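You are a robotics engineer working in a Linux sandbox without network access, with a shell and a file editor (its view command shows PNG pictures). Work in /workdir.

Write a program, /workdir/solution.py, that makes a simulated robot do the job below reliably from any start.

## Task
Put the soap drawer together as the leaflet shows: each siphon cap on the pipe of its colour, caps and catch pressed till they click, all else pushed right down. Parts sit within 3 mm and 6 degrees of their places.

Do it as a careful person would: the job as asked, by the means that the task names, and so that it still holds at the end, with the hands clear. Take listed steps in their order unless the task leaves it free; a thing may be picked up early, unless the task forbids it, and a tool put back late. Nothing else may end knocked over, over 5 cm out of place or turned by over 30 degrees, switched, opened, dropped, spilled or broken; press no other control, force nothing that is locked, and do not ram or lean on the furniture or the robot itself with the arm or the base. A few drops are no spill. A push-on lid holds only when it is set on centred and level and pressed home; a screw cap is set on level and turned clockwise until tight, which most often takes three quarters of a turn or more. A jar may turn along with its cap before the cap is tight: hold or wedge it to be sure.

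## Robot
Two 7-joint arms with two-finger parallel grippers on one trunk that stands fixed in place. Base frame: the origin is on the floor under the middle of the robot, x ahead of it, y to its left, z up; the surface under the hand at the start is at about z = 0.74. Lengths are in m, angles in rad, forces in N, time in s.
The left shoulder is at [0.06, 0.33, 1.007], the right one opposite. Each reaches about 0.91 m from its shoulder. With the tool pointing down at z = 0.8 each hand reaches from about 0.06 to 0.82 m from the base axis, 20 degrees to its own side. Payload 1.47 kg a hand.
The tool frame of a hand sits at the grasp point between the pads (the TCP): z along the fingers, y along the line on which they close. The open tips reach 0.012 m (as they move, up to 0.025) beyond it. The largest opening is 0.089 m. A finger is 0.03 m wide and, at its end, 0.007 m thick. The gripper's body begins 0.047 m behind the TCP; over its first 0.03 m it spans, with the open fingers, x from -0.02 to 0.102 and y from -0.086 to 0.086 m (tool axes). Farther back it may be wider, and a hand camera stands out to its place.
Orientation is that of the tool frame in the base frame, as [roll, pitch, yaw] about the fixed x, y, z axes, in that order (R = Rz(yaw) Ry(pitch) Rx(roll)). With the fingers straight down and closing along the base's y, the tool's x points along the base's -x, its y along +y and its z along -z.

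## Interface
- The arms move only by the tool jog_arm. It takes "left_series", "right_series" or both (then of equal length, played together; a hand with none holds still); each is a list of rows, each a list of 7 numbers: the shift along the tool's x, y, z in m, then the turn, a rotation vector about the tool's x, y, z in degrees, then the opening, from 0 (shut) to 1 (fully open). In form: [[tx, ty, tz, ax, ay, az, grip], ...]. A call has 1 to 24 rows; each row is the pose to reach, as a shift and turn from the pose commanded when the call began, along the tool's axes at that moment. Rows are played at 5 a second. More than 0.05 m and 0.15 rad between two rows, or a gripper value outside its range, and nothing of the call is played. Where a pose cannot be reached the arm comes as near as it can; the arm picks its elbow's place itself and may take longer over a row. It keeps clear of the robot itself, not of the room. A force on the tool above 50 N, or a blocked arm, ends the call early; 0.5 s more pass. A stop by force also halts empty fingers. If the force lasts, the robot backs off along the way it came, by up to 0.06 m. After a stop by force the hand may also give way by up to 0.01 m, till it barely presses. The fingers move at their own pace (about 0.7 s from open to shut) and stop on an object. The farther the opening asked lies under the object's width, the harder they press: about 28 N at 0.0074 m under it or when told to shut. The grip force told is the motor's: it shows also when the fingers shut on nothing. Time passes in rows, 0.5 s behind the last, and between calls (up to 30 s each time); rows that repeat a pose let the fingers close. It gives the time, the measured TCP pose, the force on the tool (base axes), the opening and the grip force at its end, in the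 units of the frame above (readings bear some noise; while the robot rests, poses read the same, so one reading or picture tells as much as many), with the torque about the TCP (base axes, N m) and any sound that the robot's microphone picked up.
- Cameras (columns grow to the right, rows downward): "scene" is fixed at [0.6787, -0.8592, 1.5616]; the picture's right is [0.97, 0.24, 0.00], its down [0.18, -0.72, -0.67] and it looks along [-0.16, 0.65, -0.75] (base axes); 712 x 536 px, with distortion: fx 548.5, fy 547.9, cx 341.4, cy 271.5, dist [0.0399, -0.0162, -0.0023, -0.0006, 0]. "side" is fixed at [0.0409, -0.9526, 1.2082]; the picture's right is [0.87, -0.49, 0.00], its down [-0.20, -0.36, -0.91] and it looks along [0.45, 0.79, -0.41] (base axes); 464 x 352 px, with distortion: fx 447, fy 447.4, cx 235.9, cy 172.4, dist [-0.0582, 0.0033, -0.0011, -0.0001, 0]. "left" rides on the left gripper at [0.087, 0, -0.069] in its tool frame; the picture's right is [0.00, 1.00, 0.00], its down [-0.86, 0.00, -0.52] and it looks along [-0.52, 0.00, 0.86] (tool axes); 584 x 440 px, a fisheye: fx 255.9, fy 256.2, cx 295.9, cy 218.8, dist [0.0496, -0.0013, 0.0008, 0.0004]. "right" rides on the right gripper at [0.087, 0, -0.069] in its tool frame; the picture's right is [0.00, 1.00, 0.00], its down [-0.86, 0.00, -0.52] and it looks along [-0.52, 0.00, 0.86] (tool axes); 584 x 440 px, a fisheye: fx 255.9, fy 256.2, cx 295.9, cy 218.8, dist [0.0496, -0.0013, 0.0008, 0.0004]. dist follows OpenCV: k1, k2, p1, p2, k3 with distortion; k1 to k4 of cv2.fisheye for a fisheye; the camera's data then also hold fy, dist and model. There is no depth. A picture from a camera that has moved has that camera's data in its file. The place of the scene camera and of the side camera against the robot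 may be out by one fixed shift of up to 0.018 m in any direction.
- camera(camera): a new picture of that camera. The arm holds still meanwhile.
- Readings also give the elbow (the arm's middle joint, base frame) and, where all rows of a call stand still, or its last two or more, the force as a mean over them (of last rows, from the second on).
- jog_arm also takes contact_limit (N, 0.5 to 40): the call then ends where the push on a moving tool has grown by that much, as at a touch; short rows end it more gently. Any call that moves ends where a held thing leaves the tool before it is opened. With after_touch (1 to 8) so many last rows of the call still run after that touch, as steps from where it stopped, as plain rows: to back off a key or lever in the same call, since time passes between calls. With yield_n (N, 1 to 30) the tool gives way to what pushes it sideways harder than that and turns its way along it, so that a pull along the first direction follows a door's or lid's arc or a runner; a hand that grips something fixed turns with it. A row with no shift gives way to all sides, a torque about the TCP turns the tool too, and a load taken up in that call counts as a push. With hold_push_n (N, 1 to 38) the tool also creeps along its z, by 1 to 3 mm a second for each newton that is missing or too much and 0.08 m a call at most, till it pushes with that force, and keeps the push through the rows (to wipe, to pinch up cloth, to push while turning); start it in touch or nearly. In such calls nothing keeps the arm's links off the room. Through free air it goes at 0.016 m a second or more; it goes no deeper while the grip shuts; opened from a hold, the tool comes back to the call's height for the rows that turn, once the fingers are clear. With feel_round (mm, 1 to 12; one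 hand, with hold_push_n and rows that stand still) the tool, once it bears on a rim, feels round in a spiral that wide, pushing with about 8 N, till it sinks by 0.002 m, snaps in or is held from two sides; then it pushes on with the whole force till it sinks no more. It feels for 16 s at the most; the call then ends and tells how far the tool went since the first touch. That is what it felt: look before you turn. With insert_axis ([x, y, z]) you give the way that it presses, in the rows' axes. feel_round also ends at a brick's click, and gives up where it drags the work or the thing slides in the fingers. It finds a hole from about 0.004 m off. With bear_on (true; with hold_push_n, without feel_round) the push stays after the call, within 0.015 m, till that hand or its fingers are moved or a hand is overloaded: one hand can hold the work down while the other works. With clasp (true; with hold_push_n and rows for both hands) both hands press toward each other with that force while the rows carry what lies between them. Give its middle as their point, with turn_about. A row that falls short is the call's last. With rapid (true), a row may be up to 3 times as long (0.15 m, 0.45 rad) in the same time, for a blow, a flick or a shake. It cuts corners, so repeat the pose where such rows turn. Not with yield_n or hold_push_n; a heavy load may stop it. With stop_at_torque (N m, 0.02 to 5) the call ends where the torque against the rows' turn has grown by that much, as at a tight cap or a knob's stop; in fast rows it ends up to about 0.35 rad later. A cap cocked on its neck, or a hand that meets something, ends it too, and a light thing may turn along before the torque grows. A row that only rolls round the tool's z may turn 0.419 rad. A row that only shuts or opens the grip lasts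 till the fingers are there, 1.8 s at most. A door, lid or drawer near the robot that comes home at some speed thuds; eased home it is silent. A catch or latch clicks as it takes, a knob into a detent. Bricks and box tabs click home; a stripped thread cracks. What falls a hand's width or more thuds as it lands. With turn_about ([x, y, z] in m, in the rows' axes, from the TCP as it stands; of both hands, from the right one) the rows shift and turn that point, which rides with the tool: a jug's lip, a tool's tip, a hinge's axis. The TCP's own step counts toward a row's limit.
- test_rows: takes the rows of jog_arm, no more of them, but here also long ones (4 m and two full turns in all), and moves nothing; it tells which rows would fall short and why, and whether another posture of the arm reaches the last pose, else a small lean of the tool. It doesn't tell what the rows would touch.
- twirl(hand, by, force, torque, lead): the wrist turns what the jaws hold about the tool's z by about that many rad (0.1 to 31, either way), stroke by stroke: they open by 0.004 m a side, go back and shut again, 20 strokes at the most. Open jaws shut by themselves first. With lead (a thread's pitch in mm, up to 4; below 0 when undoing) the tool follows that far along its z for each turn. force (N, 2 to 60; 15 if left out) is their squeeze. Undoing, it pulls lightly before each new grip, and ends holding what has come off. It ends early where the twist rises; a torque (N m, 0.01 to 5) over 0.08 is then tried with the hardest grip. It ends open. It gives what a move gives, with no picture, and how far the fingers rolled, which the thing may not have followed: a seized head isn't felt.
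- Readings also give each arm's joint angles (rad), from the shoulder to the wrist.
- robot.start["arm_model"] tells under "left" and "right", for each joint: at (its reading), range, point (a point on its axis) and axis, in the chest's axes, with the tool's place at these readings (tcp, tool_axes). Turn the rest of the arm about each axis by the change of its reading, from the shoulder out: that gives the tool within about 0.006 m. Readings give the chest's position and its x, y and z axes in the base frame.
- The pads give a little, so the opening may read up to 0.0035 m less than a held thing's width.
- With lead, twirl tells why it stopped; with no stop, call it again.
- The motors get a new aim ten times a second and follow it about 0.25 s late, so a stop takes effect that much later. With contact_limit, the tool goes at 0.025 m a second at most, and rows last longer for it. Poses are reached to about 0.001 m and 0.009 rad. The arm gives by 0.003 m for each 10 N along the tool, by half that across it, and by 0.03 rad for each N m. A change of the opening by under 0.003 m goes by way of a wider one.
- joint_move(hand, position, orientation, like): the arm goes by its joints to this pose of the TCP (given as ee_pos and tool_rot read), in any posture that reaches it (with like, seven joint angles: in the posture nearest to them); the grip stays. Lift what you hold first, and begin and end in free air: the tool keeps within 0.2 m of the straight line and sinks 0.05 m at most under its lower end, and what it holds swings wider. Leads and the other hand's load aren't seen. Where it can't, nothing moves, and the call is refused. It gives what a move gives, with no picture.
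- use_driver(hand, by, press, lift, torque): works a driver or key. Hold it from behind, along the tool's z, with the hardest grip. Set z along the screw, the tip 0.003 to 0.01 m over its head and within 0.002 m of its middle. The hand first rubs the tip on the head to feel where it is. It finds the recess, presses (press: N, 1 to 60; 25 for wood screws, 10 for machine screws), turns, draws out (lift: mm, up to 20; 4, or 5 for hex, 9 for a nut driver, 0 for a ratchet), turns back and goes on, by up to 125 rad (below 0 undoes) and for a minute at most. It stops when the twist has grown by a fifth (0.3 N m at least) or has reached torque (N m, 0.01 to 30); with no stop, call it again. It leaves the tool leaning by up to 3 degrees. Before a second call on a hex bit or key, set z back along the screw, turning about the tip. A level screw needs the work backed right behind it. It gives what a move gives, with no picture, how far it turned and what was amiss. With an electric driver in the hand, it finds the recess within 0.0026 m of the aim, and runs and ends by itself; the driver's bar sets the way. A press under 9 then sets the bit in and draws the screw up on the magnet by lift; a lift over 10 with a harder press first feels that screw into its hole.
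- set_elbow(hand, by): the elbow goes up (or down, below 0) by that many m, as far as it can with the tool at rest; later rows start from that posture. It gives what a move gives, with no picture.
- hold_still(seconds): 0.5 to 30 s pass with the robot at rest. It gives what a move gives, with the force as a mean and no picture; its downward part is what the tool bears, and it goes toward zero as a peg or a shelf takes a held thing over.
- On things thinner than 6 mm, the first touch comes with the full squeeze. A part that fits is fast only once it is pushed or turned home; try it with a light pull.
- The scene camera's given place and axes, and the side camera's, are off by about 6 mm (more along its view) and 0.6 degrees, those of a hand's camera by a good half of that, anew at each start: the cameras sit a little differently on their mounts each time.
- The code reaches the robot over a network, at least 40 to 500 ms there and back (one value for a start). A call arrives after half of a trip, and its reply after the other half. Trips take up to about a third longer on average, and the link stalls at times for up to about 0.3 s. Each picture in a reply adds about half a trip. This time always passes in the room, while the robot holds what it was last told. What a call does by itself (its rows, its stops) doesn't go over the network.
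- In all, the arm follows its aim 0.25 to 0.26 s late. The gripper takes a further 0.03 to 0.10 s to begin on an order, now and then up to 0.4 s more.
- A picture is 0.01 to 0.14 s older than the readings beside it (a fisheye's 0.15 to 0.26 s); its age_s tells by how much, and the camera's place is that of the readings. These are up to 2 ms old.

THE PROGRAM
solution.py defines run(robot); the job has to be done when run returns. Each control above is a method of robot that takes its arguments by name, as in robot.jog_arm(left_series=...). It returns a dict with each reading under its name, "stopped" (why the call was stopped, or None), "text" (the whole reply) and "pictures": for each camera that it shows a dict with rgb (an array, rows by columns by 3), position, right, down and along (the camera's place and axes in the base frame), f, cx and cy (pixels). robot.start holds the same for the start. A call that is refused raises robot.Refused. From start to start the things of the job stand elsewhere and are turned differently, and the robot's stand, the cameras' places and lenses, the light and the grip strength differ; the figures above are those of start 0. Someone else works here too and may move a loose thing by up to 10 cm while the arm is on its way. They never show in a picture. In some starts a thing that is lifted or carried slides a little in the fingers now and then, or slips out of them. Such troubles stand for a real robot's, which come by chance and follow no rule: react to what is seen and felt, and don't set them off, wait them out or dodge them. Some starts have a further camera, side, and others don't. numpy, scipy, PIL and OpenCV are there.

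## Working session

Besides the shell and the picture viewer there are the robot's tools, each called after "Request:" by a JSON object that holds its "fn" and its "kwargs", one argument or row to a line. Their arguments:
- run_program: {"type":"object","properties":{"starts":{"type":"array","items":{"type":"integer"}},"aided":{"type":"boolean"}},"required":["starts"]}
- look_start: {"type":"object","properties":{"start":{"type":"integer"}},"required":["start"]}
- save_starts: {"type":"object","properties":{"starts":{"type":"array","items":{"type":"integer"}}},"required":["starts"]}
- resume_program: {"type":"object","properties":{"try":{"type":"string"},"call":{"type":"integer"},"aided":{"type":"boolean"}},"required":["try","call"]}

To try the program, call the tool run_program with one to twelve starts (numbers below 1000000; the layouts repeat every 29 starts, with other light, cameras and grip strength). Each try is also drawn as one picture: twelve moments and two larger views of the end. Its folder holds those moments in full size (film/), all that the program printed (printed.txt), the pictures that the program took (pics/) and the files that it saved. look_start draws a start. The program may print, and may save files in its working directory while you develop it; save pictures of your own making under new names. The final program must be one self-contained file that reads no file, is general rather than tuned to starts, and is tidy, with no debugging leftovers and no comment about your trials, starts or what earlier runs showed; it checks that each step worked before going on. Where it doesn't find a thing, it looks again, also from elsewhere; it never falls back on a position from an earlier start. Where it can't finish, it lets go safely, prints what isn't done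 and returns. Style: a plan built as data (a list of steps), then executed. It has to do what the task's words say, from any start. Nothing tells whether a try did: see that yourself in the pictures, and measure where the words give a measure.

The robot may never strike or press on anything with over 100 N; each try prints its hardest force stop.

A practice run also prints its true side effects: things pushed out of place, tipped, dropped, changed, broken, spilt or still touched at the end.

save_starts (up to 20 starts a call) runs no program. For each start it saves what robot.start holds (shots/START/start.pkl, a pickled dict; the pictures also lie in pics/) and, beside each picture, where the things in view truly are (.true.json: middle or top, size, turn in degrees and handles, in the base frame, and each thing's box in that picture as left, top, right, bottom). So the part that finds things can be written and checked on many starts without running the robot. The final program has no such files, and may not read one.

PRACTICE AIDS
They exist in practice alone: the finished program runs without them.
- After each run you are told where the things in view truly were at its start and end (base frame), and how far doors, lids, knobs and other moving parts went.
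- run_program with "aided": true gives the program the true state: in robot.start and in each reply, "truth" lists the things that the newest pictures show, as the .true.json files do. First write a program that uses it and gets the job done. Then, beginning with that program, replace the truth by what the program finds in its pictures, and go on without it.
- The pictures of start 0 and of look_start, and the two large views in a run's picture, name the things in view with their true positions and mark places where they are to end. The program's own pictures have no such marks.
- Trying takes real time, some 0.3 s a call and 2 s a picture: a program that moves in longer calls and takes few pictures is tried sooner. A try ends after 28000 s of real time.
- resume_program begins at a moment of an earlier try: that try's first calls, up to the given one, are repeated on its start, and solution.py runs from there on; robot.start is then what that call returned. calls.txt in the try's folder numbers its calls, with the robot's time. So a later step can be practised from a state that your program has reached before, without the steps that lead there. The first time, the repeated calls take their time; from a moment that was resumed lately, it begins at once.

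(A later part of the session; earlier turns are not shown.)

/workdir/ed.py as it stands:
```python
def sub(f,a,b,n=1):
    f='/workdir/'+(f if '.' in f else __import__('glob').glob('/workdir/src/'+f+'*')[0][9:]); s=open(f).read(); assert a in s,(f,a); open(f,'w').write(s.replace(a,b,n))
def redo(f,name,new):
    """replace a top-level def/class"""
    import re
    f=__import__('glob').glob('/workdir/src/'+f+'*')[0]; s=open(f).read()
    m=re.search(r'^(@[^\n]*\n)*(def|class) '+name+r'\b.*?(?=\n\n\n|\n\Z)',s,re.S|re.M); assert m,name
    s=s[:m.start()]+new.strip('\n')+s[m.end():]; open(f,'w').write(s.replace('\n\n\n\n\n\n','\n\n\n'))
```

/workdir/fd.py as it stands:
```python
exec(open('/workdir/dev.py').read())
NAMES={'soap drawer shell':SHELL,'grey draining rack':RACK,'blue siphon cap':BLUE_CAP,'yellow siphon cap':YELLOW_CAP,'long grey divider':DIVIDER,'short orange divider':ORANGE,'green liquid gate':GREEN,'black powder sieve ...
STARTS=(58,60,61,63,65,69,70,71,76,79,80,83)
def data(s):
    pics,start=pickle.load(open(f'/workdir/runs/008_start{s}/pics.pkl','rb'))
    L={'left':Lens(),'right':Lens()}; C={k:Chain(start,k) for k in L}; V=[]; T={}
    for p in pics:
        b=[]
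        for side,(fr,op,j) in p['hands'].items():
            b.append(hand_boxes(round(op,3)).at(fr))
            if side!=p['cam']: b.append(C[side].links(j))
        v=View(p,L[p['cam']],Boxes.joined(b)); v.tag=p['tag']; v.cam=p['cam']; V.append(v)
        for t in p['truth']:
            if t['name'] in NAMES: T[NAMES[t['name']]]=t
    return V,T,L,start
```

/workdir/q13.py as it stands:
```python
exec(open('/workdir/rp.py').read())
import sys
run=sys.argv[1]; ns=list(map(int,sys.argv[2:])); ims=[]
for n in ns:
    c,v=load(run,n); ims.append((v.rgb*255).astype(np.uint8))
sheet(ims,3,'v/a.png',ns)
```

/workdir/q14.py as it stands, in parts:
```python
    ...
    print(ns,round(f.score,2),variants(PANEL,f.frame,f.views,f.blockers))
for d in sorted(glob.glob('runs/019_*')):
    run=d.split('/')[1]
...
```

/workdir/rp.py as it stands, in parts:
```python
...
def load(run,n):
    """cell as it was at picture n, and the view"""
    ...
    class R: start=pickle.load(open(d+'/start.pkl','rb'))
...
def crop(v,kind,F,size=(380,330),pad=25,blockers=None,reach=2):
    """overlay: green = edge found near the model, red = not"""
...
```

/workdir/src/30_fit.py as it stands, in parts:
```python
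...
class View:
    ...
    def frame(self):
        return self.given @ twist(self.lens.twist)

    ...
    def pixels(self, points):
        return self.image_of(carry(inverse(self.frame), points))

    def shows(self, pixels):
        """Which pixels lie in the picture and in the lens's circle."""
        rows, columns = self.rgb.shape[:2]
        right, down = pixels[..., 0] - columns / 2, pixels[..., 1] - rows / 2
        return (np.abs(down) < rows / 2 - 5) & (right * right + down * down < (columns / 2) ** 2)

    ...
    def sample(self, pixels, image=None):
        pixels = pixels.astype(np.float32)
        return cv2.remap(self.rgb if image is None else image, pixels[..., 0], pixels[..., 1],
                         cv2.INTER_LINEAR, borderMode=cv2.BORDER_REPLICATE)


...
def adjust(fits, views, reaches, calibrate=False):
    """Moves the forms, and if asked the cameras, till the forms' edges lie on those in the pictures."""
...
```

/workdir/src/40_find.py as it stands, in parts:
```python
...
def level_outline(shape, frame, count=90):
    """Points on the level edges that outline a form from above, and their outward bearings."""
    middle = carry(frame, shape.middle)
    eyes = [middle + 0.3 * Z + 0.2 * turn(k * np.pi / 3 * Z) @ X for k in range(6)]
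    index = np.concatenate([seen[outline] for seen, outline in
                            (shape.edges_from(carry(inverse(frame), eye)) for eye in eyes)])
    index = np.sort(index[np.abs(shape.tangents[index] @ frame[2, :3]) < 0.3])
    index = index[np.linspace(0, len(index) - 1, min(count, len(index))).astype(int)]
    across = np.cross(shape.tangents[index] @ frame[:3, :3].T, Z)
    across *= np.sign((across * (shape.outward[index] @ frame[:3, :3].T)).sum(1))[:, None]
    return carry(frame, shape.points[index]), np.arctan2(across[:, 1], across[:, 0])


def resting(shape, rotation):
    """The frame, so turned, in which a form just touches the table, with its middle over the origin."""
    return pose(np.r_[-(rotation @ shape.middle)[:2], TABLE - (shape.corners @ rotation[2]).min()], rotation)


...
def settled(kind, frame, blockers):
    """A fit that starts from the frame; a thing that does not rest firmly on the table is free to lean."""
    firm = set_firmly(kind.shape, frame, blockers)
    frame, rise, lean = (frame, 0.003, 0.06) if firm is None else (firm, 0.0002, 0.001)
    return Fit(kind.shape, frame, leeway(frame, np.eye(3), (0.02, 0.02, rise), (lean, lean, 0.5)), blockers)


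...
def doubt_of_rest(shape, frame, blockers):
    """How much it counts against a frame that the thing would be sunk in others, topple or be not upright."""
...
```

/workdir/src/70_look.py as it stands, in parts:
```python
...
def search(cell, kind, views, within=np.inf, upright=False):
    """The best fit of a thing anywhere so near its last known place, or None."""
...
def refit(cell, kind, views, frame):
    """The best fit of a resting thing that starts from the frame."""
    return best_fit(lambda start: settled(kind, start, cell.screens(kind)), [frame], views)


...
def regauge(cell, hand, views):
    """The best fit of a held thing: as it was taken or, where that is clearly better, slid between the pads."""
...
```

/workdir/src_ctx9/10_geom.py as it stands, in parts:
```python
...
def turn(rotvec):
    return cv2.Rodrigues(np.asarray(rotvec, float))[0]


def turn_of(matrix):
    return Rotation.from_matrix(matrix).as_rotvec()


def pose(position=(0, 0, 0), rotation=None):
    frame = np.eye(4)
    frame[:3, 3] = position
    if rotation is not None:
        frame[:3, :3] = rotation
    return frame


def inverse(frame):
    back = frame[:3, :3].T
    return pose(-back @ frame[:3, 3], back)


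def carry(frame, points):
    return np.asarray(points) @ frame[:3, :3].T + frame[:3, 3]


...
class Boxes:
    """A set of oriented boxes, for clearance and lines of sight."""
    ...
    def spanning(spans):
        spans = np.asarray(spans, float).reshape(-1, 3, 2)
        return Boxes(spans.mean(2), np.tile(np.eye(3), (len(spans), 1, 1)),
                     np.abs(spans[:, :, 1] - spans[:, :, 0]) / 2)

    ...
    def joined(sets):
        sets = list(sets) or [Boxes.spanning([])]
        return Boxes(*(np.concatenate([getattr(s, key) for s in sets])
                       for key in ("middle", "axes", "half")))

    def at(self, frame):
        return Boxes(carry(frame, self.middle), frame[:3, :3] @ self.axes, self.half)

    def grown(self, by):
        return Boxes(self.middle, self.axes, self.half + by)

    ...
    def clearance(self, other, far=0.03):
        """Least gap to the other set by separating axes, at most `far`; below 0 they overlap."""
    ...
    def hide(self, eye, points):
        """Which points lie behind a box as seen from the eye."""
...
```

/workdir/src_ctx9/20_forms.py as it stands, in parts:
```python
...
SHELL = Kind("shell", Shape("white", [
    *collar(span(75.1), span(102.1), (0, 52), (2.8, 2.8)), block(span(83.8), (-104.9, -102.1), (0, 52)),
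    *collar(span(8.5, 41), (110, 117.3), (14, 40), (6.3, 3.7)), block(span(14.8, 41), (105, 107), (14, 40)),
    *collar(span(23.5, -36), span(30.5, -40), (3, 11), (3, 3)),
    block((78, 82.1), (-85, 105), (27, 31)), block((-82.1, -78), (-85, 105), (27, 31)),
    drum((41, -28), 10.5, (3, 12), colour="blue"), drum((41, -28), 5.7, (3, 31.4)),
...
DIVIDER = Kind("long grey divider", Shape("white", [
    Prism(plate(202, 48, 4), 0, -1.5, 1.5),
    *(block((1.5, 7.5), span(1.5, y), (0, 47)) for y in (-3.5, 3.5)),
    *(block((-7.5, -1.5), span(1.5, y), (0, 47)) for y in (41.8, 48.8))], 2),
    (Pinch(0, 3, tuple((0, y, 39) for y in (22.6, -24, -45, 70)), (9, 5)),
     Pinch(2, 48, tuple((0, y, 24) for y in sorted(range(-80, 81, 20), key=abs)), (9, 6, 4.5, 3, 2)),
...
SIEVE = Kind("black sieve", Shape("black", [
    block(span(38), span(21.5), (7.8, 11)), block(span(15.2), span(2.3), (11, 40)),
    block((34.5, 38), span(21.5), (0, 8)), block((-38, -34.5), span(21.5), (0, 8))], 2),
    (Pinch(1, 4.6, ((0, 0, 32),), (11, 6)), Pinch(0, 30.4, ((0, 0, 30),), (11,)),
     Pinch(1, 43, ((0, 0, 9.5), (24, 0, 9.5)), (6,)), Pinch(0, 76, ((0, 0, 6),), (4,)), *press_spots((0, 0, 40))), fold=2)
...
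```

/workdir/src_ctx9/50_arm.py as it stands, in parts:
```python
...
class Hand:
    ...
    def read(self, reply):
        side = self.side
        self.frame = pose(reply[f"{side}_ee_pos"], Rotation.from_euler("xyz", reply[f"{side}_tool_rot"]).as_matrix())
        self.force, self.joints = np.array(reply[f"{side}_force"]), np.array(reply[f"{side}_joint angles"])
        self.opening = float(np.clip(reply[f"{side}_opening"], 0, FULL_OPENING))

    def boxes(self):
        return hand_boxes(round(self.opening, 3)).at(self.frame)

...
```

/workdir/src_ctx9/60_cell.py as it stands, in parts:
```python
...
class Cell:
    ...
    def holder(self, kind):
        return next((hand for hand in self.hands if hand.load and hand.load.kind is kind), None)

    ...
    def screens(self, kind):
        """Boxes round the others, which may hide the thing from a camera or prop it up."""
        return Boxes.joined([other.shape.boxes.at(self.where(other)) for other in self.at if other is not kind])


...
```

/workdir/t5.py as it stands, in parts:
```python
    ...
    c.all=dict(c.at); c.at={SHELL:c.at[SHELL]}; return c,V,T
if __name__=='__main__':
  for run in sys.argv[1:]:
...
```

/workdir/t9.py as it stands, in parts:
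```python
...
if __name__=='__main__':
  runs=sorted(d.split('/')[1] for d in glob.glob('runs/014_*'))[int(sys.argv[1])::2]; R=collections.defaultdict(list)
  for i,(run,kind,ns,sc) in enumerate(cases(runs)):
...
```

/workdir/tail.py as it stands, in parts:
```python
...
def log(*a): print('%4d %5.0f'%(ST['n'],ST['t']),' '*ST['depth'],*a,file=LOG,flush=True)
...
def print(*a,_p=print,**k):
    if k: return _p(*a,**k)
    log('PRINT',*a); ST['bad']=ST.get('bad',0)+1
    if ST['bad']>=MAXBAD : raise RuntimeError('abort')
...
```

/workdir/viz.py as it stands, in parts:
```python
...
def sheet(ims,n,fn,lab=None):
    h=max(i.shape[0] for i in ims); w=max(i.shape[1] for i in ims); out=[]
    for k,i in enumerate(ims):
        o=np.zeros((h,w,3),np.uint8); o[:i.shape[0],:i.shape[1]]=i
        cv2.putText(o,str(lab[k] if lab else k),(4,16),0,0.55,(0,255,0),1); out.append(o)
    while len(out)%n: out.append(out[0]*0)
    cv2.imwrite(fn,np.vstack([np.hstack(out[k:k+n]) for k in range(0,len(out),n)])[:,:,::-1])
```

```bash
cd /workdir; awk '$1>=490 && $1<=680' runs/023_start221/log.txt | grep -v "refit shell\|locate shell\|regroup" | cut -c1-170 | head -90
```

```text
 492   915    refit black sieve r88,r89 0.54  d [-0.4  1.1  0. ] 1.1deg err [-2.  1. -0.]
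 492   915    search black sieve ('0.52', '[ 743.9 -261.3  739.9] r[-0. -0. 85.]') [0.745, -0.261, 0.76]
 492   915    refit black sieve r88,r89 0.54  d [-0.8  0.9  0.1] 0.9deg err [-2.  1. -0.]
 492   915   seize black sieve [r w5 o21 t0 c0.09] True
 495   924    refit black sieve r90 0.68  d [ 1.4 -1.6 -0. ] 0.9deg err [-1. -1. -0.]
 495   924    refit black sieve r90,r88,r89 0.58  d [ 0.7 -0.7 -0. ] 0.7deg err [-1. -0. -0.]
 498   929    feel 5.0 True left [-1.  -0.7 -0.5] F [-0.7  0.1 -0.5]
 500   931    opening 0.0 -> 4.2 F [-0.6  0.1  1.3]
 502   931   INJECTED DROP black sieve tool [ 743. -261.  802.]
 504   936   insert black sieve [r w5 o12 t0 c0.14]
 511   948    gauge r91,l92 0.35 [0.19, 0.21, 0.23, 0.25, 0.14, 0.14] 0.35 [ 2.1 -1.6  5. ] r[-0.1  6.6  0. ] err [ 2.  4. 12.]
 514   954    feel 5.0 False left [ 0.3 -0.2  3.2] F [ 0.2  0.8 -0.1] z58.2
 520   967    gauge r93,l94 0.23 [0.15, 0.19, 0.23, 0.27, 0.16, 0.22] 0.28 [ 0.9 -4.6  0.3] r[-1.3  0.1 -0.7] err [ 2.  6. 11.]
 521   971    ~ jog_arm stopped in row 1 (right hand): the held thing left the tool; the commanded pose is now the measured one {}
 521   971    TROUBLE the black sieve slipped out of the fingers
 521   971   PRINT black sieve: the black sieve slipped out of the fingers
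 524   976   locate black sieve
 529   983    refit black sieve l96 0.26  d [ 4.8 -0.7 -0.1] 1.6deg err [-3.  7.  8.]
 532   990    refit black sieve l96,l97 0.32  d [-0.7 -2.  -1.1] 1.6deg err [-3.  5.  7.]
 532   990    search black sieve ('0.26', '[653.   -2.3 786.6] r[142.  110.5   0.4]') [0.662, -0.002, 0.757]
 532   990    refit black sieve l96,l97 0.33  d [ 0.7 -0.7  3.1] 2.2deg err [-9. -2. 13.]
 532   990   seize black sieve [l w5 o10 t1 c0.39] True
 535   997    refit black sieve l98 0.28  d [-1.9 -9.3  0.5] 1.0deg err [-5. -4.  7.]
 535   997    TROUBLE the black sieve has moved
 535   997   PRINT black sieve: the black sieve has moved
 541  1010   locate black sieve
 544  1013    refit black sieve r100 0.34  d [-2.5  1.7  0.6] 15.7deg err [-3. -4.  7.]
 548  1021    refit black sieve r100,r101 0.36  d [0.2 0.3 0.3] 1.0deg err [-2. -4.  7.]
 548  1021    search black sieve ('0.44', '[686.4 136.  788. ] r[  3.8 179.9  -0.2]') [0.662, -0.002, 0.757]
 548  1021    refit black sieve r100,r101 0.61  d [ 0.   0.  -0.1] 0.2deg err [ 24. 138.  11.]
 553  1032    refit black sieve r101,l102 0.08  d [-6.7 10.8 -0.1] 1.0deg err [ 18. 149.  11.]
 553  1032    search black sieve ('0.37', '[761.6 241.6 769.4] r[ 68.9 -71.8 -70.2]') [0.662, -0.002, 0.757]
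 553  1032    refit black sieve r101,l102 0.36  d [-0.4 -9.  -0. ] 0.2deg err [ 79. 235.  12.]
 556  1040    refit black sieve l102,l103 0.18  d [-0.5 -9.3 -0.7] 0.5deg err [ 79. 235.  11.]
 556  1040    search black sieve ('0.15', '[864.8 246.  780. ] r[ 119.4 -134.7   -0. ]') [0.662, -0.002, 0.757]
 556  1040    refit black sieve l102,l103 0.20  d [-0.2  0.3 -0. ] 1.2deg err [203. 248.   3.]
 560  1052    refit black sieve l103,l104 0.00  d [-1.9  0.7 -0. ] 2.2deg err [ 78. 244.  12.]
 560  1052    survey
 586  1081    search black sieve ('0.31', '[502.1  38.  750.2] r[ 6.   6.3 75.7]') [0.662, -0.002, 0.757]
 586  1081    refit black sieve l103,l104 0.00  d [0. 0. 0.] 0.0deg err [-157.   40.   13.]
 589  1098    refit black sieve l104,l113 0.25  d [ 1.6 -0.6 -0.4] 1.3deg err [-155.   39.   13.]
 589  1098    search black sieve ('0.27', '[501.2  37.2 744.9] r[ 8.3  5.5 75.4]') [0.662, -0.002, 0.757]
 589  1098    refit black sieve l104,l113 0.34  d [-3.3  0.7 -0.8] 0.6deg err [-161.   39.    7.]
 592  1108    refit black sieve l113,l114 0.36  d [-1.4 -0.4  0. ] 2.7deg err [-162.   38.    7.]
 592  1108    search black sieve ('0.22', '[618.6 -39.8 783.5] r[-60.1  75.4  57. ]') [0.662, -0.002, 0.757]
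 592  1108    refit black sieve l113,l114 0.14  d [-0.2  1.  -0.6] 1.7deg err [-39. -17.  25.]
 592  1108   seize black sieve [r w5 o10 t12 c0.33] True
 597  1124    refit black sieve r115 0.38  d [ 7.5 -2.1  0.7] 1.0deg err [-154.   36.    7.]
 597  1124    TROUBLE the black sieve has moved
 597  1124   PRINT black sieve: the black sieve has moved
 601  1130   locate black sieve
 606  1139    refit black sieve l117 0.18  d [-3.7  3.9  1.6] 0.6deg err [-157.   40.    9.]
 609  1143    refit black sieve l117,l118 0.23  d [0.2 1.4 4.7] 3.1deg err [-154.   37.   12.]
 609  1143    search black sieve ('0.19', '[431.6 -32.  778.9] r[-75.4  64.4  73.1]') [0.662, -0.002, 0.757]
 609  1143    refit black sieve l117,l118 0.21  d [-0.1  0.   0. ] 0.1deg err [-233.  -10.   22.]
 612  1149    refit black sieve l118,l119 0.38  d [-2.6  0.   1.1] 7.1deg err [-159.   38.   13.]
 612  1149    search black sieve ('0.36', '[649.   -0.2 783.5] r[139.9 111.6  -2.8]') [0.662, -0.002, 0.757]
 612  1149    refit black sieve l118,l119 0.50  d [-2.7 -0.2  3.1] 1.1deg err [-16.   1.  10.]
 617  1162    refit black sieve l119,r120 0.47  d [-2.6  2.1  6.8] 4.2deg err [-19.   2.  16.]
 617  1162    search black sieve ('0.35', '[654.7  -0.7 783. ] r[-138.3 -107.5    4.4]') [0.662, -0.002, 0.757]
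 617  1162    refit black sieve l119,r120 0.48  d [ 0.9 -0.5 -0.1] 5.3deg err [-10.   2.   6.]
 617  1162   seize black sieve [l w18 o30 t11 c0.30] False
 622  1184    refit black sieve l121 0.41  d [2.3 0.1 3.5] 5.0deg err [-15.   3.  20.]
 622  1184    refit black sieve l121,l119,r120 0.47  d [ 1.  -0.3  1. ] 2.3deg err [-17.   2.  17.]
 625  1189    feel 5.0 True left [1.2 0.9 0.3] F [ 0.   0.1 -0.8]
 628  1193    opening 0.0 -> 0.0 F [-0.7  0.4  1.7]
 629  1194    opening 30.4 -> 30.0 F [-0.8 -1.5  2.1]
 630  1196    TROUBLE the fingers did not get hold of the black sieve
 630  1196   PRINT black sieve: the fingers did not get hold of the black sieve
 635  1206   locate black sieve
 640  1214    refit black sieve l123 0.42  d [1.4 0.5 2. ] 4.4deg err [-14.   3.  19.]
 643  1219    refit black sieve l123,l124 0.40  d [ 1.  -0.4 -2.7] 3.0deg err [-14.   1.  17.]
 643  1219    search black sieve ('0.27', '[643.1  17.3 786.7] r[137.5 110.5   0.2]') [0.656, 0.011, 0.757]
 643  1219    refit black sieve l123,l124 0.48  d [-2.1 -4.7  2. ] 2.5deg err [-15.   1.  12.]
 646  1229    refit black sieve l124,l125 0.41  d [0.1 0.1 0.4] 0.7deg err [-15.   1.  12.]
 646  1229    search black sieve ('0.21', '[643.1  16.8 787.7] r[138.2 111.5  -1.7]') [0.656, 0.011, 0.757]
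 646  1229    refit black sieve l124,l125 0.43  d [-1.9 -4.1  3.4] 4.9deg err [-15.   3.  14.]
 646  1229   PRINT black sieve: no hand can get hold of the black sieve
 652  1257   locate black sieve
 657  1265    refit black sieve l127 0.52  d [1.6 1.  7.5] 0.9deg err [-13.   2.  20.]
 660  1271    refit black sieve l127,l128 0.44  d [-0.5 -0.4  0.6] 1.1deg err [-13.   2.  20.]
 660  1271    search black sieve ('0.21', '[662.8  10.3 766.2] r[ 65.2 -76.6 -75.7]') [0.656, 0.011, 0.757]
 660  1271    refit black sieve l127,l128 0.23  d [ 0.1  0.1 -0.1] 0.2deg err [-13.   3.   9.]
 660  1271   seize black sieve [l w19 o31 t11 c0.34] False
 664  1294    refit black sieve l129 0.33  d [-1.4  3.3 -2.2] 0.7deg err [-15.   6.  18.]
 664  1294    refit black sieve l129,l127,l128 0.41  d [-0.6  1.2 -1.9] 0.3deg err [-14.   3.  18.]
 667  1298    feel 5.0 True left [ 0.4  0.3 -0.7] F [-1.  -0.3  0.4]
 669  1301    opening 0.0 -> 0.1 F [0.1 0.1 3.4]
 670  1302    opening 31.0 -> 30.8 F [-0.2 -0.3 -0.6]
 671  1305    TROUBLE the fingers did not get hold of the black sieve
```

```bash
cd /workdir; python q13.py 023_start221 96 97 98 100 101 119 120 121 128; python - <<'E'
exec(open('/workdir/rp.py').read())
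c,v=load('023_start221',97); print(c.truth[SIEVE]); print(c.at[SHELL]); print(carry(inverse(c.at[SHELL]),np.array(c.truth[SIEVE]['centre'])))
E
```

```text
{'name': 'black powder sieve', 'centre': [0.662, -0.002, 0.757], 'size': [0.076, 0.043, 0.04], 'yaw': -102.0, 'tilt': 124, 'foot_top_z': [0.728, 0.786]}
[[-0.246  0.969  0.     0.571]
 [-0.969 -0.246  0.    -0.017]
 [ 0.    -0.     1.     0.74 ]
 [ 0.     0.     0.     1.   ]]
[-0.037  0.084  0.017]
```

View /workdir/v/a.png

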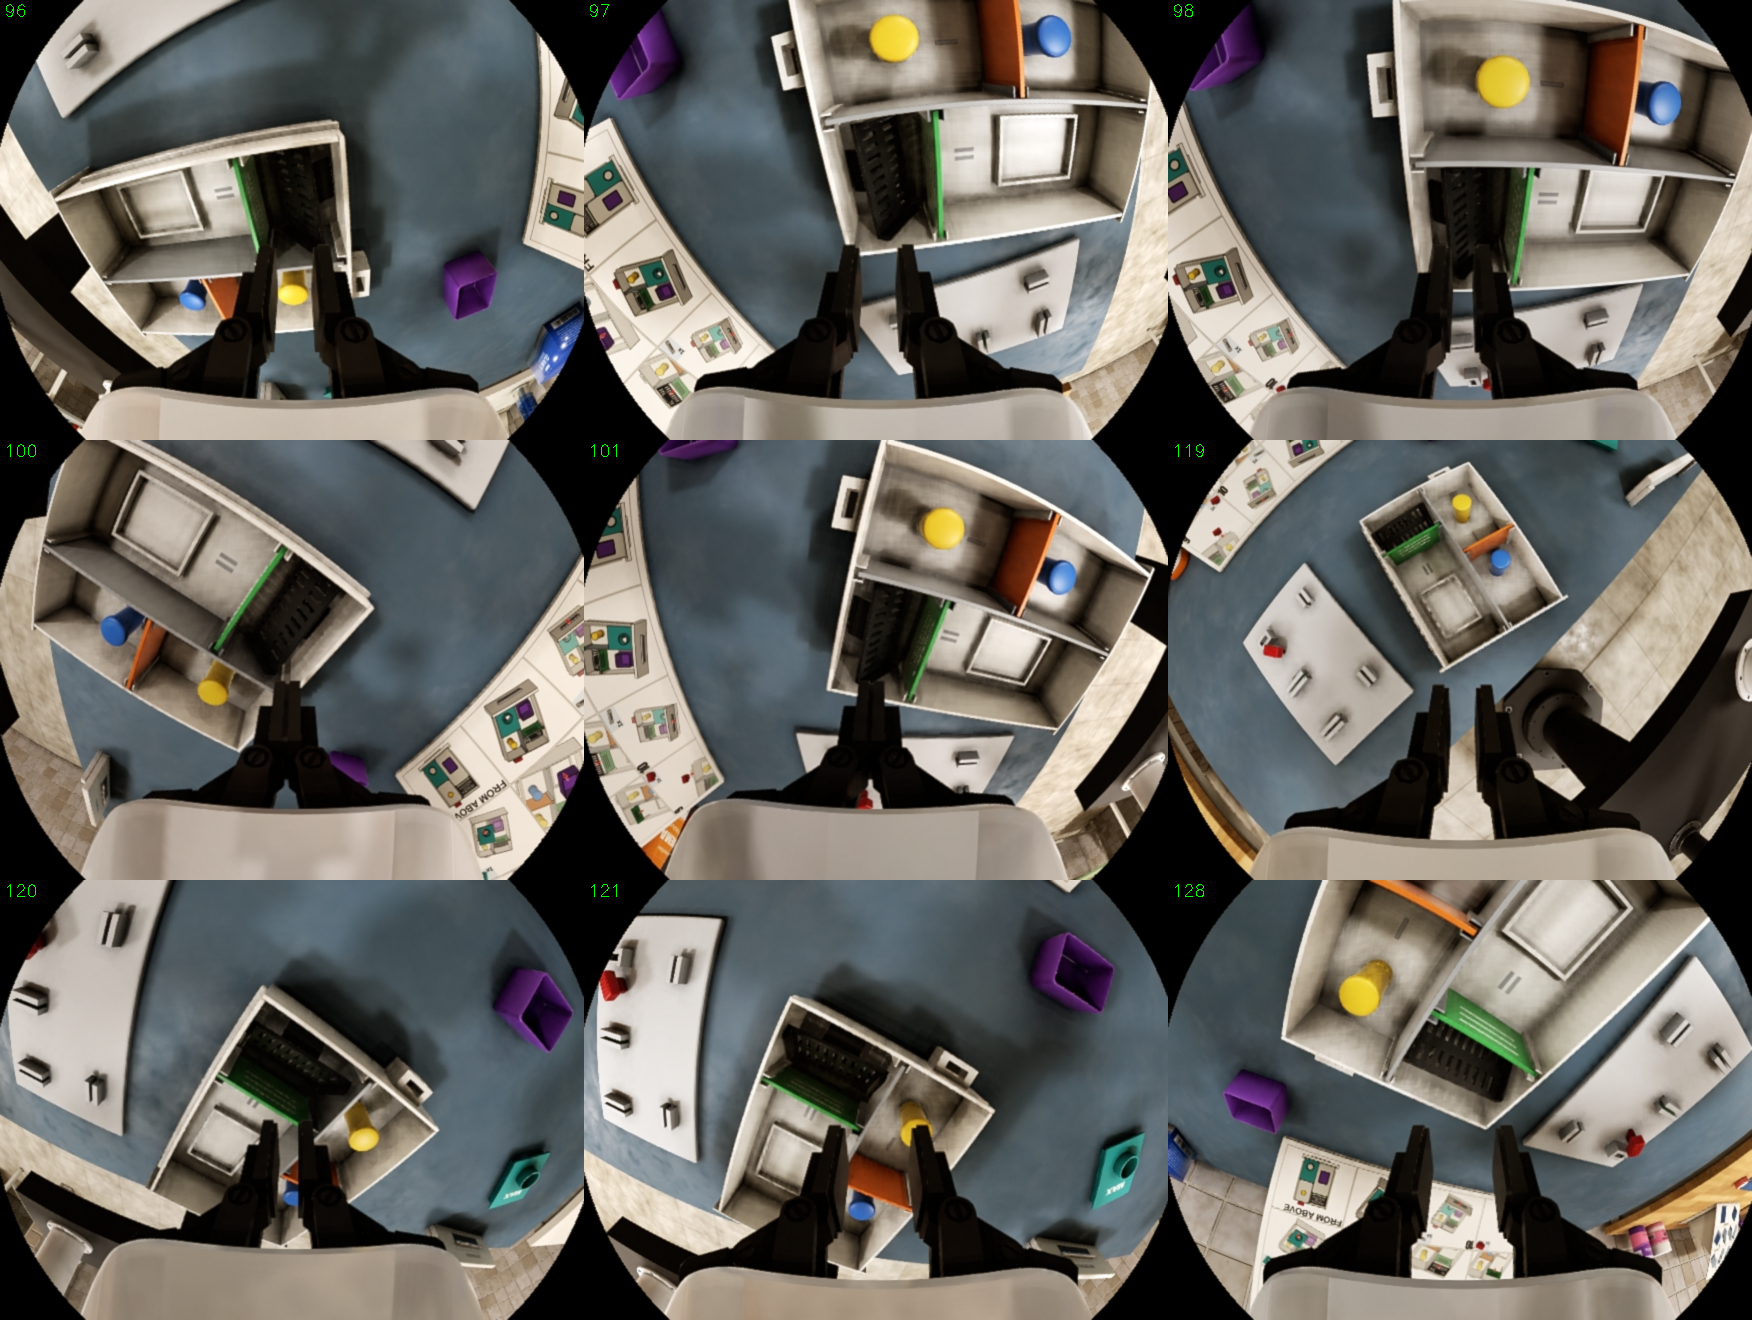

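```bash
cd /workdir; sed -n 128,160p src/40_find.py; cat > q16.py <<'E'
exec(open('/workdir/rp.py').read())
import time
def probe(run,ns,kind,count=150,fn='v/a.png'):
    views=[load(run,n)[1] for n in ns]; c,_=load(run,ns[-1]); t=c.truth[kind]; rng=np.random.default_rng(0); R=[]
    bl=c.screens(kind)
    rots=Rotation.from_quat(rng.normal(size=(20000,4))).as_matrix()
    ok=[r for r in rots if abs(np.degrees(np.arccos(r[2,2]))-t.get('tilt',0))<8 and abs(carry(pose(t['centre']-r@kind.shape.middle,r),kind.shape.corners)[:,2].min()-0.744)<0.006]
    ok=[r for r in ok if kind.shape.boxes.at(pose(t['centre']-r@kind.shape.middle,r)).clearance(bl,0.0)>-0.005][:count]
    t0=time.time()
    for r in ok:
        F=pose(t['centre']-r@kind.shape.middle,r); f=settled(kind,F,bl); adjust([f],views,(6,4,2.5,1.5)); R.append(f)
    R.sort(key=lambda f:-f.score); print(len(ok),time.time()-t0)
    for f in R[:8]: print('%.2f'%f.score,np.round(1000*(carry(f.frame,kind.shape.middle)-t['centre'])),np.round(np.degrees(np.arccos(f.frame[2,2]))),np.round(np.degrees(turn_of(f.frame[:3,:3]))),'%.2f'%doubt_of_rest(kind.shape,f.frame,bl))
    f=refit(c,kind,views,R[0].frame); print('refit',f.score)
    sheet([crop(v,kind,f.frame,blockers=bl) for v in f.views]+[np.repeat((v.tint(kind.shape.colour)*255).astype(np.uint8)[...,None],3,2)[::2,::2] for v in views],len(views),fn,list(ns)*2)
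    return c,views,f
if __name__=='__main__':
    probe('023_start221',(97,100,101,120),SIEVE)
E
python q16.py
```

```text
    axes = turn(swing_between(Z, unit(sight)))
    local = rays @ axes
    normals = unit(np.c_[COMPASS, -(local[:, :2] / local[:, 2:] @ COMPASS.T).max(0)]) @ axes.T
    return np.c_[normals, normals @ eye]


def tumbles(kind, views, cloud, count=8):
    """The likeliest frames, turned any way, in which a thing fills the patches of colour that show a cloud."""
    shape, chance = kind.shape, np.random.default_rng(0)
    planes = np.concatenate([touching_planes(shape, view, cloud) for view in views])
    if len(planes) <= len(BEARINGS):
        return []
    normals, offsets = np.r_[planes[:, :3], [-Z]], np.r_[planes[:, 3], -TABLE]
    corners = (shape.corners - shape.middle).astype(np.float32)

    def rated(rotations):
        wanted = offsets - ((normals @ rotations).astype(np.float32) @ corners.T).max(2)
        weight = np.ones_like(wanted)
        for _ in range(5):
            weighted = normals.T * weight[:, None]
            middles = np.linalg.solve(weighted @ normals, weighted @ wanted[..., None])[..., 0]
            beyond = (middles @ normals.T - wanted) / 0.002
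            beyond[:, -1] = 3 * beyond[:, -1].clip(0)
            share = np.where(beyond[:, :-1] > 0, 0.4, 1.0)
            weight = np.c_[share / (1 + beyond[:, :-1] ** 2), 9 * (beyond[:, -1] > 0)]
        return (share * np.log1p(beyond[:, :-1] ** 2)).sum(1) + beyond[:, -1] ** 2, middles

    rotations, frames = Rotation.from_quat(chance.normal(size=(3000, 4))).as_matrix(), []
    costs, _ = rated(rotations)
    for _ in range(count):
        first = best = rotations[costs.argmin()]
        for spread in (0.15, 0.1, 0.06, 0.03):
            near = best @ Rotation.from_rotvec(np.r_[[0 * Z], spread * chance.normal(size=(40, 3))]).as_matrix()
27 1.9216814041137695
0.29 [-1.  0.  1.] 122.0 [101.  81.  45.] 0.08
0.27 [-0.  0.  1.] 123.0 [-84. 104. -55.] 0.08
0.25 [ 0. -0.  1.] 128.0 [106.  83.  41.] 0.08
0.25 [ 0. -0.  1.] 128.0 [-85. 109. -51.] 0.08
0.25 [-1.  0.  1.] 121.0 [-82. 104. -58.] 0.08
0.24 [-0. -0. -0.] 125.0 [-84. 107. -56.] 0.08
0.22 [-0. -0.  1.] 125.0 [107.  78.  44.] 0.08
0.21 [-0. -0.  2.] 125.0 [-81. 110. -56.] 0.08
refit 0.3482646983596388
```

View /workdir/v/a.png

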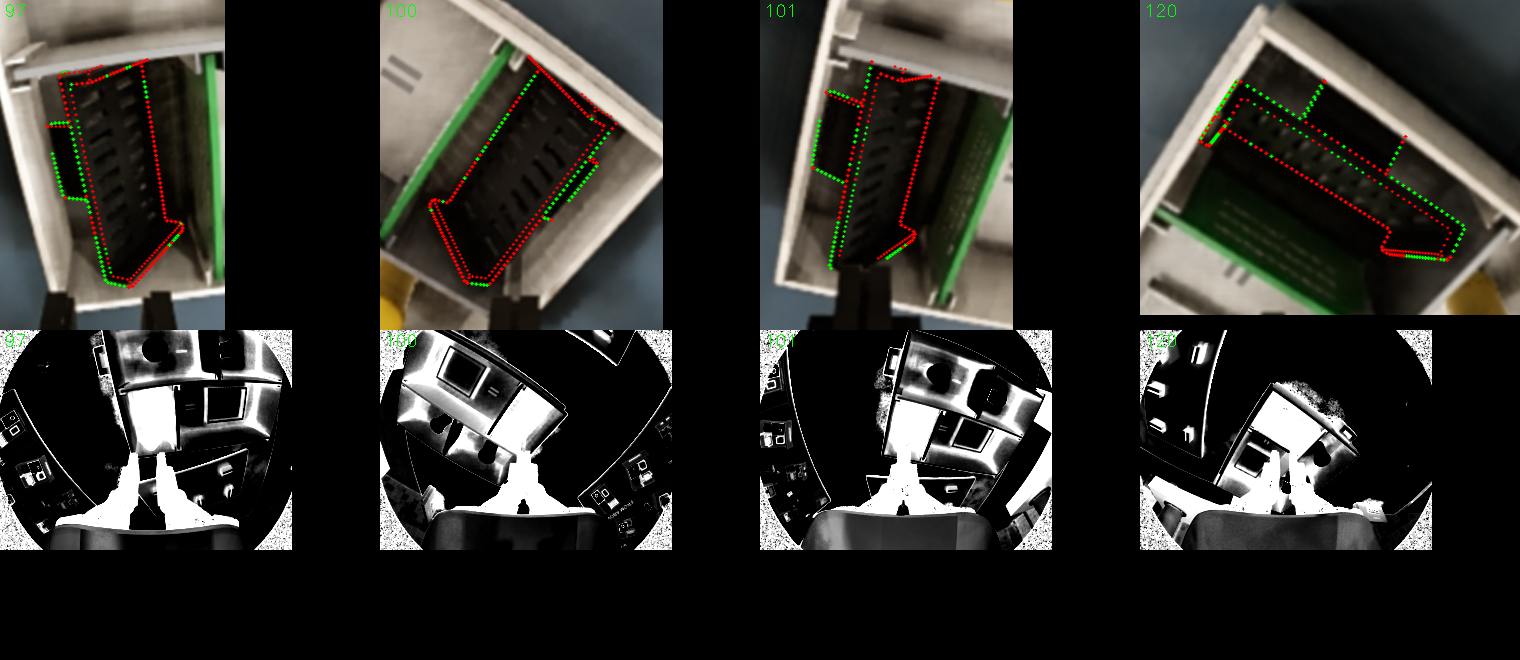

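```bash
cd /workdir; cat > q17.py <<'E'
exec(open('/workdir/rp.py').read())
import re
ims=[];lab=[]
for d in sorted(glob.glob('runs/019_*')+glob.glob('runs/014_*')):
    run=d.split('/')[1]; txt=open(d+'/log.txt').read()
    if 'DONE green' not in txt: continue
    part=txt.split('DONE green')[1].split('DONE black')[0]
    ns=sorted({int(x[1:]) for m in re.finditer(r'(refit black sieve|gauge) ((?:[lr]\d+,?)+)',part) for x in m.group(2).split(',')})[:7]
    row=[]
    for n in ns:
        c,v=load(run,n); h=c.holder(SIEVE)
        f=regauge(c,h,[v]) if h else refit(c,SIEVE,[v],c.at[SIEVE]); v=f.views[0]
        P=carry(f.frame,SIEVE.shape.filling); px=v.pixels(P); sh=v.shows(px)&~Boxes.joined([v.blockers,f.blockers]).hide(v.frame[:3,3],P)
        if sh.sum()<10: continue
        val=v.sample(px[None])[0].max(1)[sh]; row.append('%2.0f/%2.0f/%2.0f(%.2f)'%(*np.percentile(val*100,(20,50,85)),f.score))
        if np.percentile(val,50)>0.22: ims.append(crop(v,SIEVE,f.frame,size=(220,200),blockers=Boxes.spanning([[(-9,9)]*3]))); lab.append(run[-3:]+':%d'%n)
    print(run,*row)
sheet(ims[:24],8,'v/a.png',lab[:24])
E
python q17.py
```

```text
014_start147  2/ 7/13(0.56) 11/19/32(0.63)  1/ 8/20(0.48)  2/10/15(0.55)  1/ 3/ 9(0.34)  1/ 3/19(0.25)
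014_start148  3/ 8/15(0.45) 10/14/20(0.65)  1/16/30(0.49)  4/ 8/12(0.54)  2/ 4/16(0.59)  1/ 5/11(0.51)  1/ 2/10(0.43)
014_start150  2/ 8/17(0.57)  7/19/27(0.58)  1/ 6/13(0.70)  3/12/19(0.60)  3/ 5/18(0.63)  2/ 9/16(0.51)
014_start152  2/ 7/15(0.52)  4/11/22(0.61)  1/ 4/24(0.58)  1/ 5/ 9(0.53)  1/ 3/11(0.39)  2/ 4/12(0.26)
014_start156  1/13/61(0.40)  6/16/24(0.69)  3/12/21(0.53)  2/12/21(0.47)  2/ 6/15(0.40)  2/ 4/ 8(0.36)
014_start157  2/ 6/12(0.55)  3/ 7/11(0.59)  2/13/20(0.57)  4/12/17(0.56) 13/26/38(0.51)  1/ 3/15(0.48)  1/ 7/13(0.63)
014_start160  2/ 6/11(0.49)  4/10/13(0.53)  2/16/23(0.63)  1/ 7/14(0.63)  1/ 5/11(0.26)  1/ 3/12(0.33)
014_start162  1/13/30(0.39)  6/19/29(0.55)  1/ 8/26(0.47)  1/18/53(0.47)  1/ 3/ 9(0.29)  1/ 3/14(0.32)
014_start166  3/12/22(0.41) 15/23/38(0.61)  2/12/29(0.66)  2/11/19(0.66)  3/ 7/13(0.56)  3/ 8/21(0.29)
014_start173  1/12/27(0.46)  1/11/27(0.46)  3/ 8/13(0.56)  2/ 5/13(0.54)  2/ 8/14(0.67)  1/ 5/13(0.42)  3/ 6/18(0.24)
019_start175  2/19/59(0.33)  4/24/64(0.26)  3/10/24(0.49) 14/32/42(0.61)  2/12/21(0.54)  3/10/16(0.68)  1/ 9/16(0.51)
019_start177  1/ 2/ 8(0.34)  7/11/16(0.69)  6/10/15(0.67)  1/12/39(0.44)  5/10/16(0.60)  2/ 4/16(0.61)  1/ 5/10(0.54)
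019_start178  1/12/54(0.44)  9/26/43(0.61)  1/ 5/10(0.65)  2/ 9/15(0.58)  1/ 5/12(0.46)  3/ 6/20(0.32)  2/ 4/13(0.43)
019_start180  1/ 8/15(0.44) 13/31/51(0.51)
019_start183  1/12/41(0.40)  6/16/28(0.56)  1/ 5/28(0.49)  4/17/26(0.70)  2/ 9/22(0.34)  2/ 5/10(0.65)
019_start184  1/23/45(0.38)  7/14/22(0.60)  2/ 7/37(0.47)  3/16/23(0.75)  2/ 8/15(0.44)  3/ 6/12(0.62)
019_start187  1/ 7/24(0.49)  1/ 6/16(0.41)  1/ 2/32(0.47)  1/ 3/ 9(0.54)  1/ 4/10(0.52)  2/ 5/12(0.33)
019_start188  1/ 7/16(0.58)  8/17/27(0.51)  3/15/30(0.51)  6/15/28(0.48)  2/ 9/23(0.57)  1/ 7/13(0.61)  1/ 4/12(0.43)
019_start197  1/11/30(0.48)  5/24/39(0.68)  3/ 8/23(0.57)  1/14/21(0.69)  3/ 6/13(0.36)  1/ 4/12(0.41)
019_start198  1/10/62(0.36) 16/25/44(0.63)  2/ 6/27(0.36)  2/13/25(0.57)  1/ 8/15(0.43)  2/ 5/13(0.66)
019_start200  4/ 9/17(0.59)  5/15/20(0.69)  3/12/19(0.59)  4/14/24(0.57)  4/ 8/19(0.39)  2/ 6/17(0.56)
```

View /workdir/v/a.png

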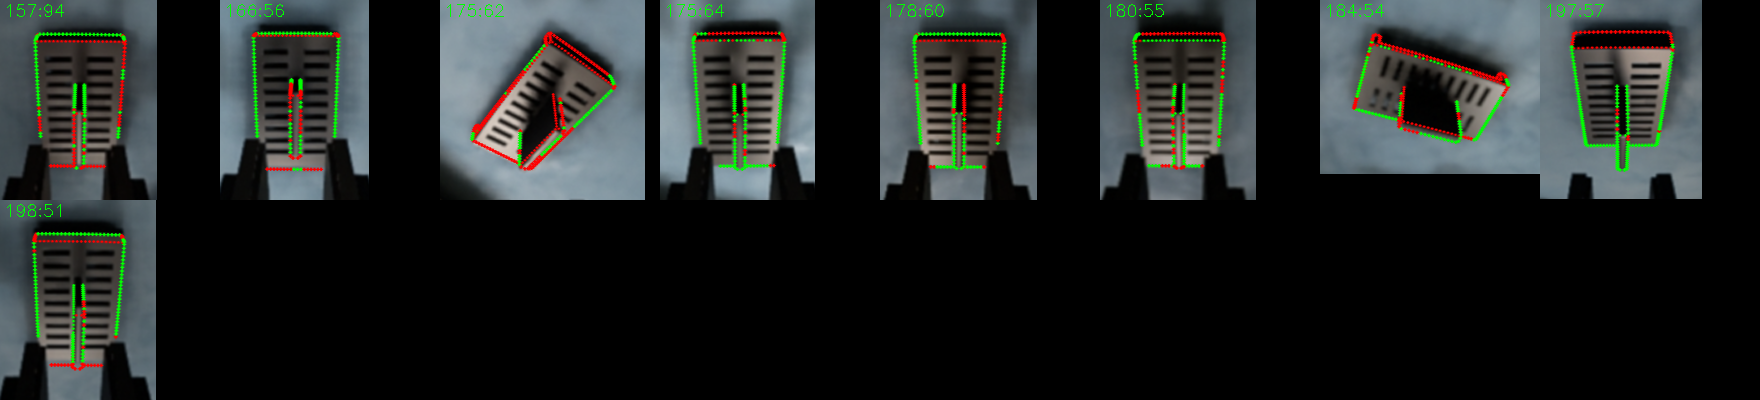

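```bash
cd /workdir; cat > q18.py <<'E'
exec(open('/workdir/rp.py').read())
import time
run='023_start219'
views=[load(run,n)[1] for n in (52,53,55,56)]; c,_=load(run,52); t=c.truth[DIVIDER]; bl=c.screens(DIVIDER); R=[]
for pitch,roll,head in itertools.product((0.3,-0.3),(np.pi/2,-np.pi/2),np.radians([120,300,117,123,297,303])):
    r=turn(head*Z)@turn(pitch*X)@turn(roll*Y)
    f=settled(DIVIDER,pose(t['centre']-r@DIVIDER.shape.middle,r),bl); adjust([f],views,(10,6,4,2.5,1.5)); R.append(f)
R.sort(key=lambda f:-f.score)
for f in R[:4]: print('%.2f'%f.score,np.round(1000*(carry(f.frame,DIVIDER.shape.middle)-t['centre'])),f.frame[2,:3],doubt_of_rest(DIVIDER.shape,f.frame,bl))
f=refit(c,DIVIDER,views,R[0].frame); print(f.score, DIVIDER.shape.boxes.at(f.frame).clearance(bl))
walls=Boxes.joined([bl,SHELL.shape.boxes.at(c.at[SHELL]).grown(0.005)])
g=settled(DIVIDER,f.frame,walls); adjust([g],views[:2],(6,4,2.5,1.5)); print('with walls',g.score,doubt_of_rest(DIVIDER.shape,g.frame,walls),DIVIDER.shape.boxes.at(g.frame).clearance(walls))
sheet([crop(v,DIVIDER,f.frame,blockers=bl) for v in f.views],4,'v/a.png',(52,53,55,56))
for extra in ((0,0.08,0.16,0.25),(0,0.08,0.16,0.24,0.32,0.4,0.48)):
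    def leanings_of(kind):
        along = kind.shape.lengthwise
        return [resting(kind.shape, turn(pitch * np.cross(along, Z)) @ turn(roll * along)) for pitch in extra for roll in np.arange(8) * np.pi / 8 if along.any()]
    t0=time.time(); s=search(c,DIVIDER,views[:2],0.14); print(extra,s.score,np.round(1000*(carry(s.frame,DIVIDER.shape.middle)-t['centre'])),time.time()-t0)
E
python q18.py
```

```text
0.06 [-1. -0. -2.] [-0.948 -0.318 -0.021] 0.5
0.06 [-0. -2. -3.] [-0.944 -0.329 -0.026] 0.3633424215201046
0.06 [-1. -2. -2.] [-0.948 -0.317 -0.031] 0.5
0.06 [ 0.  0. -1.] [-0.95   0.314 -0.01 ] 0.5
0.0671694053534684 -0.012289862068456349
with walls 0.06851111366862488 0.5 -0.01768584452913531
(0, 0.08, 0.16, 0.25) 0.3327651557070806 [115.  33.  48.] 29.229898929595947Traceback (most recent call last):
  File "/workdir/q18.py", line 18, in <module>
    t0=time.time(); s=search(c,DIVIDER,views[:2],0.14); print(extra,s.score,np.round(1000*(carry(s.frame,DIVIDER.shape.middle)-t['centre'])),time.time()-t0)
                      ~~~~~~^^^^^^^^^^^^^^^^^^^^^^^^^^
  File "/workdir/src/70_look.py", line 85, in search
    fits = [best, identify(kind, rests, views, floors, blockers, not white)]
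                  ~~~~~~~~^^^^^^^^^^^^^^^^^^^^^^^^^^^^^^^^^^^^^^^^^^^^^^^^^
  File "/workdir/src/40_find.py", line 228, in identify
    fits = [fitted(frame) for spots in floors if len(spots) for frame in sweep(
                                                                         ~~~~~^
        kind, [shifted(rest, Z * (spots[0, 2] - TABLE)) for rest in rests], views, spots, blockers, 3)]
        ^^^^^^^^^^^^^^^^^^^^^^^^^^^^^^^^^^^^^^^^^^^^^^^^^^^^^^^^^^^^^^^^^^^^^^^^^^^^^^^^^^^^^^^^^^^^^^
  File "/workdir/src/40_find.py", line 80, in sweep
    radius = np.linalg.norm(points[:, :2], axis=1).max()
    return umr_maximum(a, axis, None, out, keepdims, initial, where)
ValueError: zero-size array to reduction operation maximum which has no identity
```

View /workdir/v/a.png

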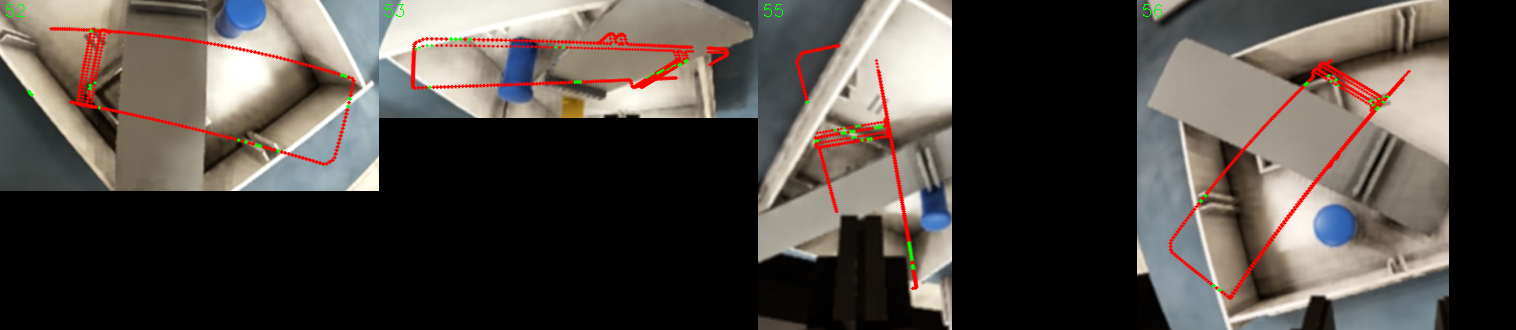

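```bash
cd /workdir; python - <<'E'
from ed import *
sub('40','frame[2, :3]) < 0.3])','frame[2, :3]) < 0.5])')
sub('q18.py','np.radians([120,300,117,123,297,303])','np.radians(np.arange(0,360,4))')
sub('q18.py','(0,0.08,0.16,0.25),(0,0.08,0.16,0.24,0.32,0.4,0.48)','(0,0.08,0.16,0.24,0.32,0.42),')
E
python q18.py
```

```text
0.37 [ 1. -0.  0.] [-0.961 -0.274 -0.04 ] 0.08
0.36 [ 1. -0.  1.] [-0.961 -0.275 -0.033] 0.08
0.36 [ 1. -0.  1.] [-0.961 -0.275 -0.033] 0.08
0.36 [ 1. -0.  1.] [-0.961 -0.272 -0.039] 0.08
0.5760208284771551 -0.00495406338831786
with walls 0.5227037790346928 0.5 -0.011196068156754755
(0, 0.08, 0.16, 0.24, 0.32, 0.42) 0.4016536720381074 [97. 33. 46.] 43.63915467262268
```

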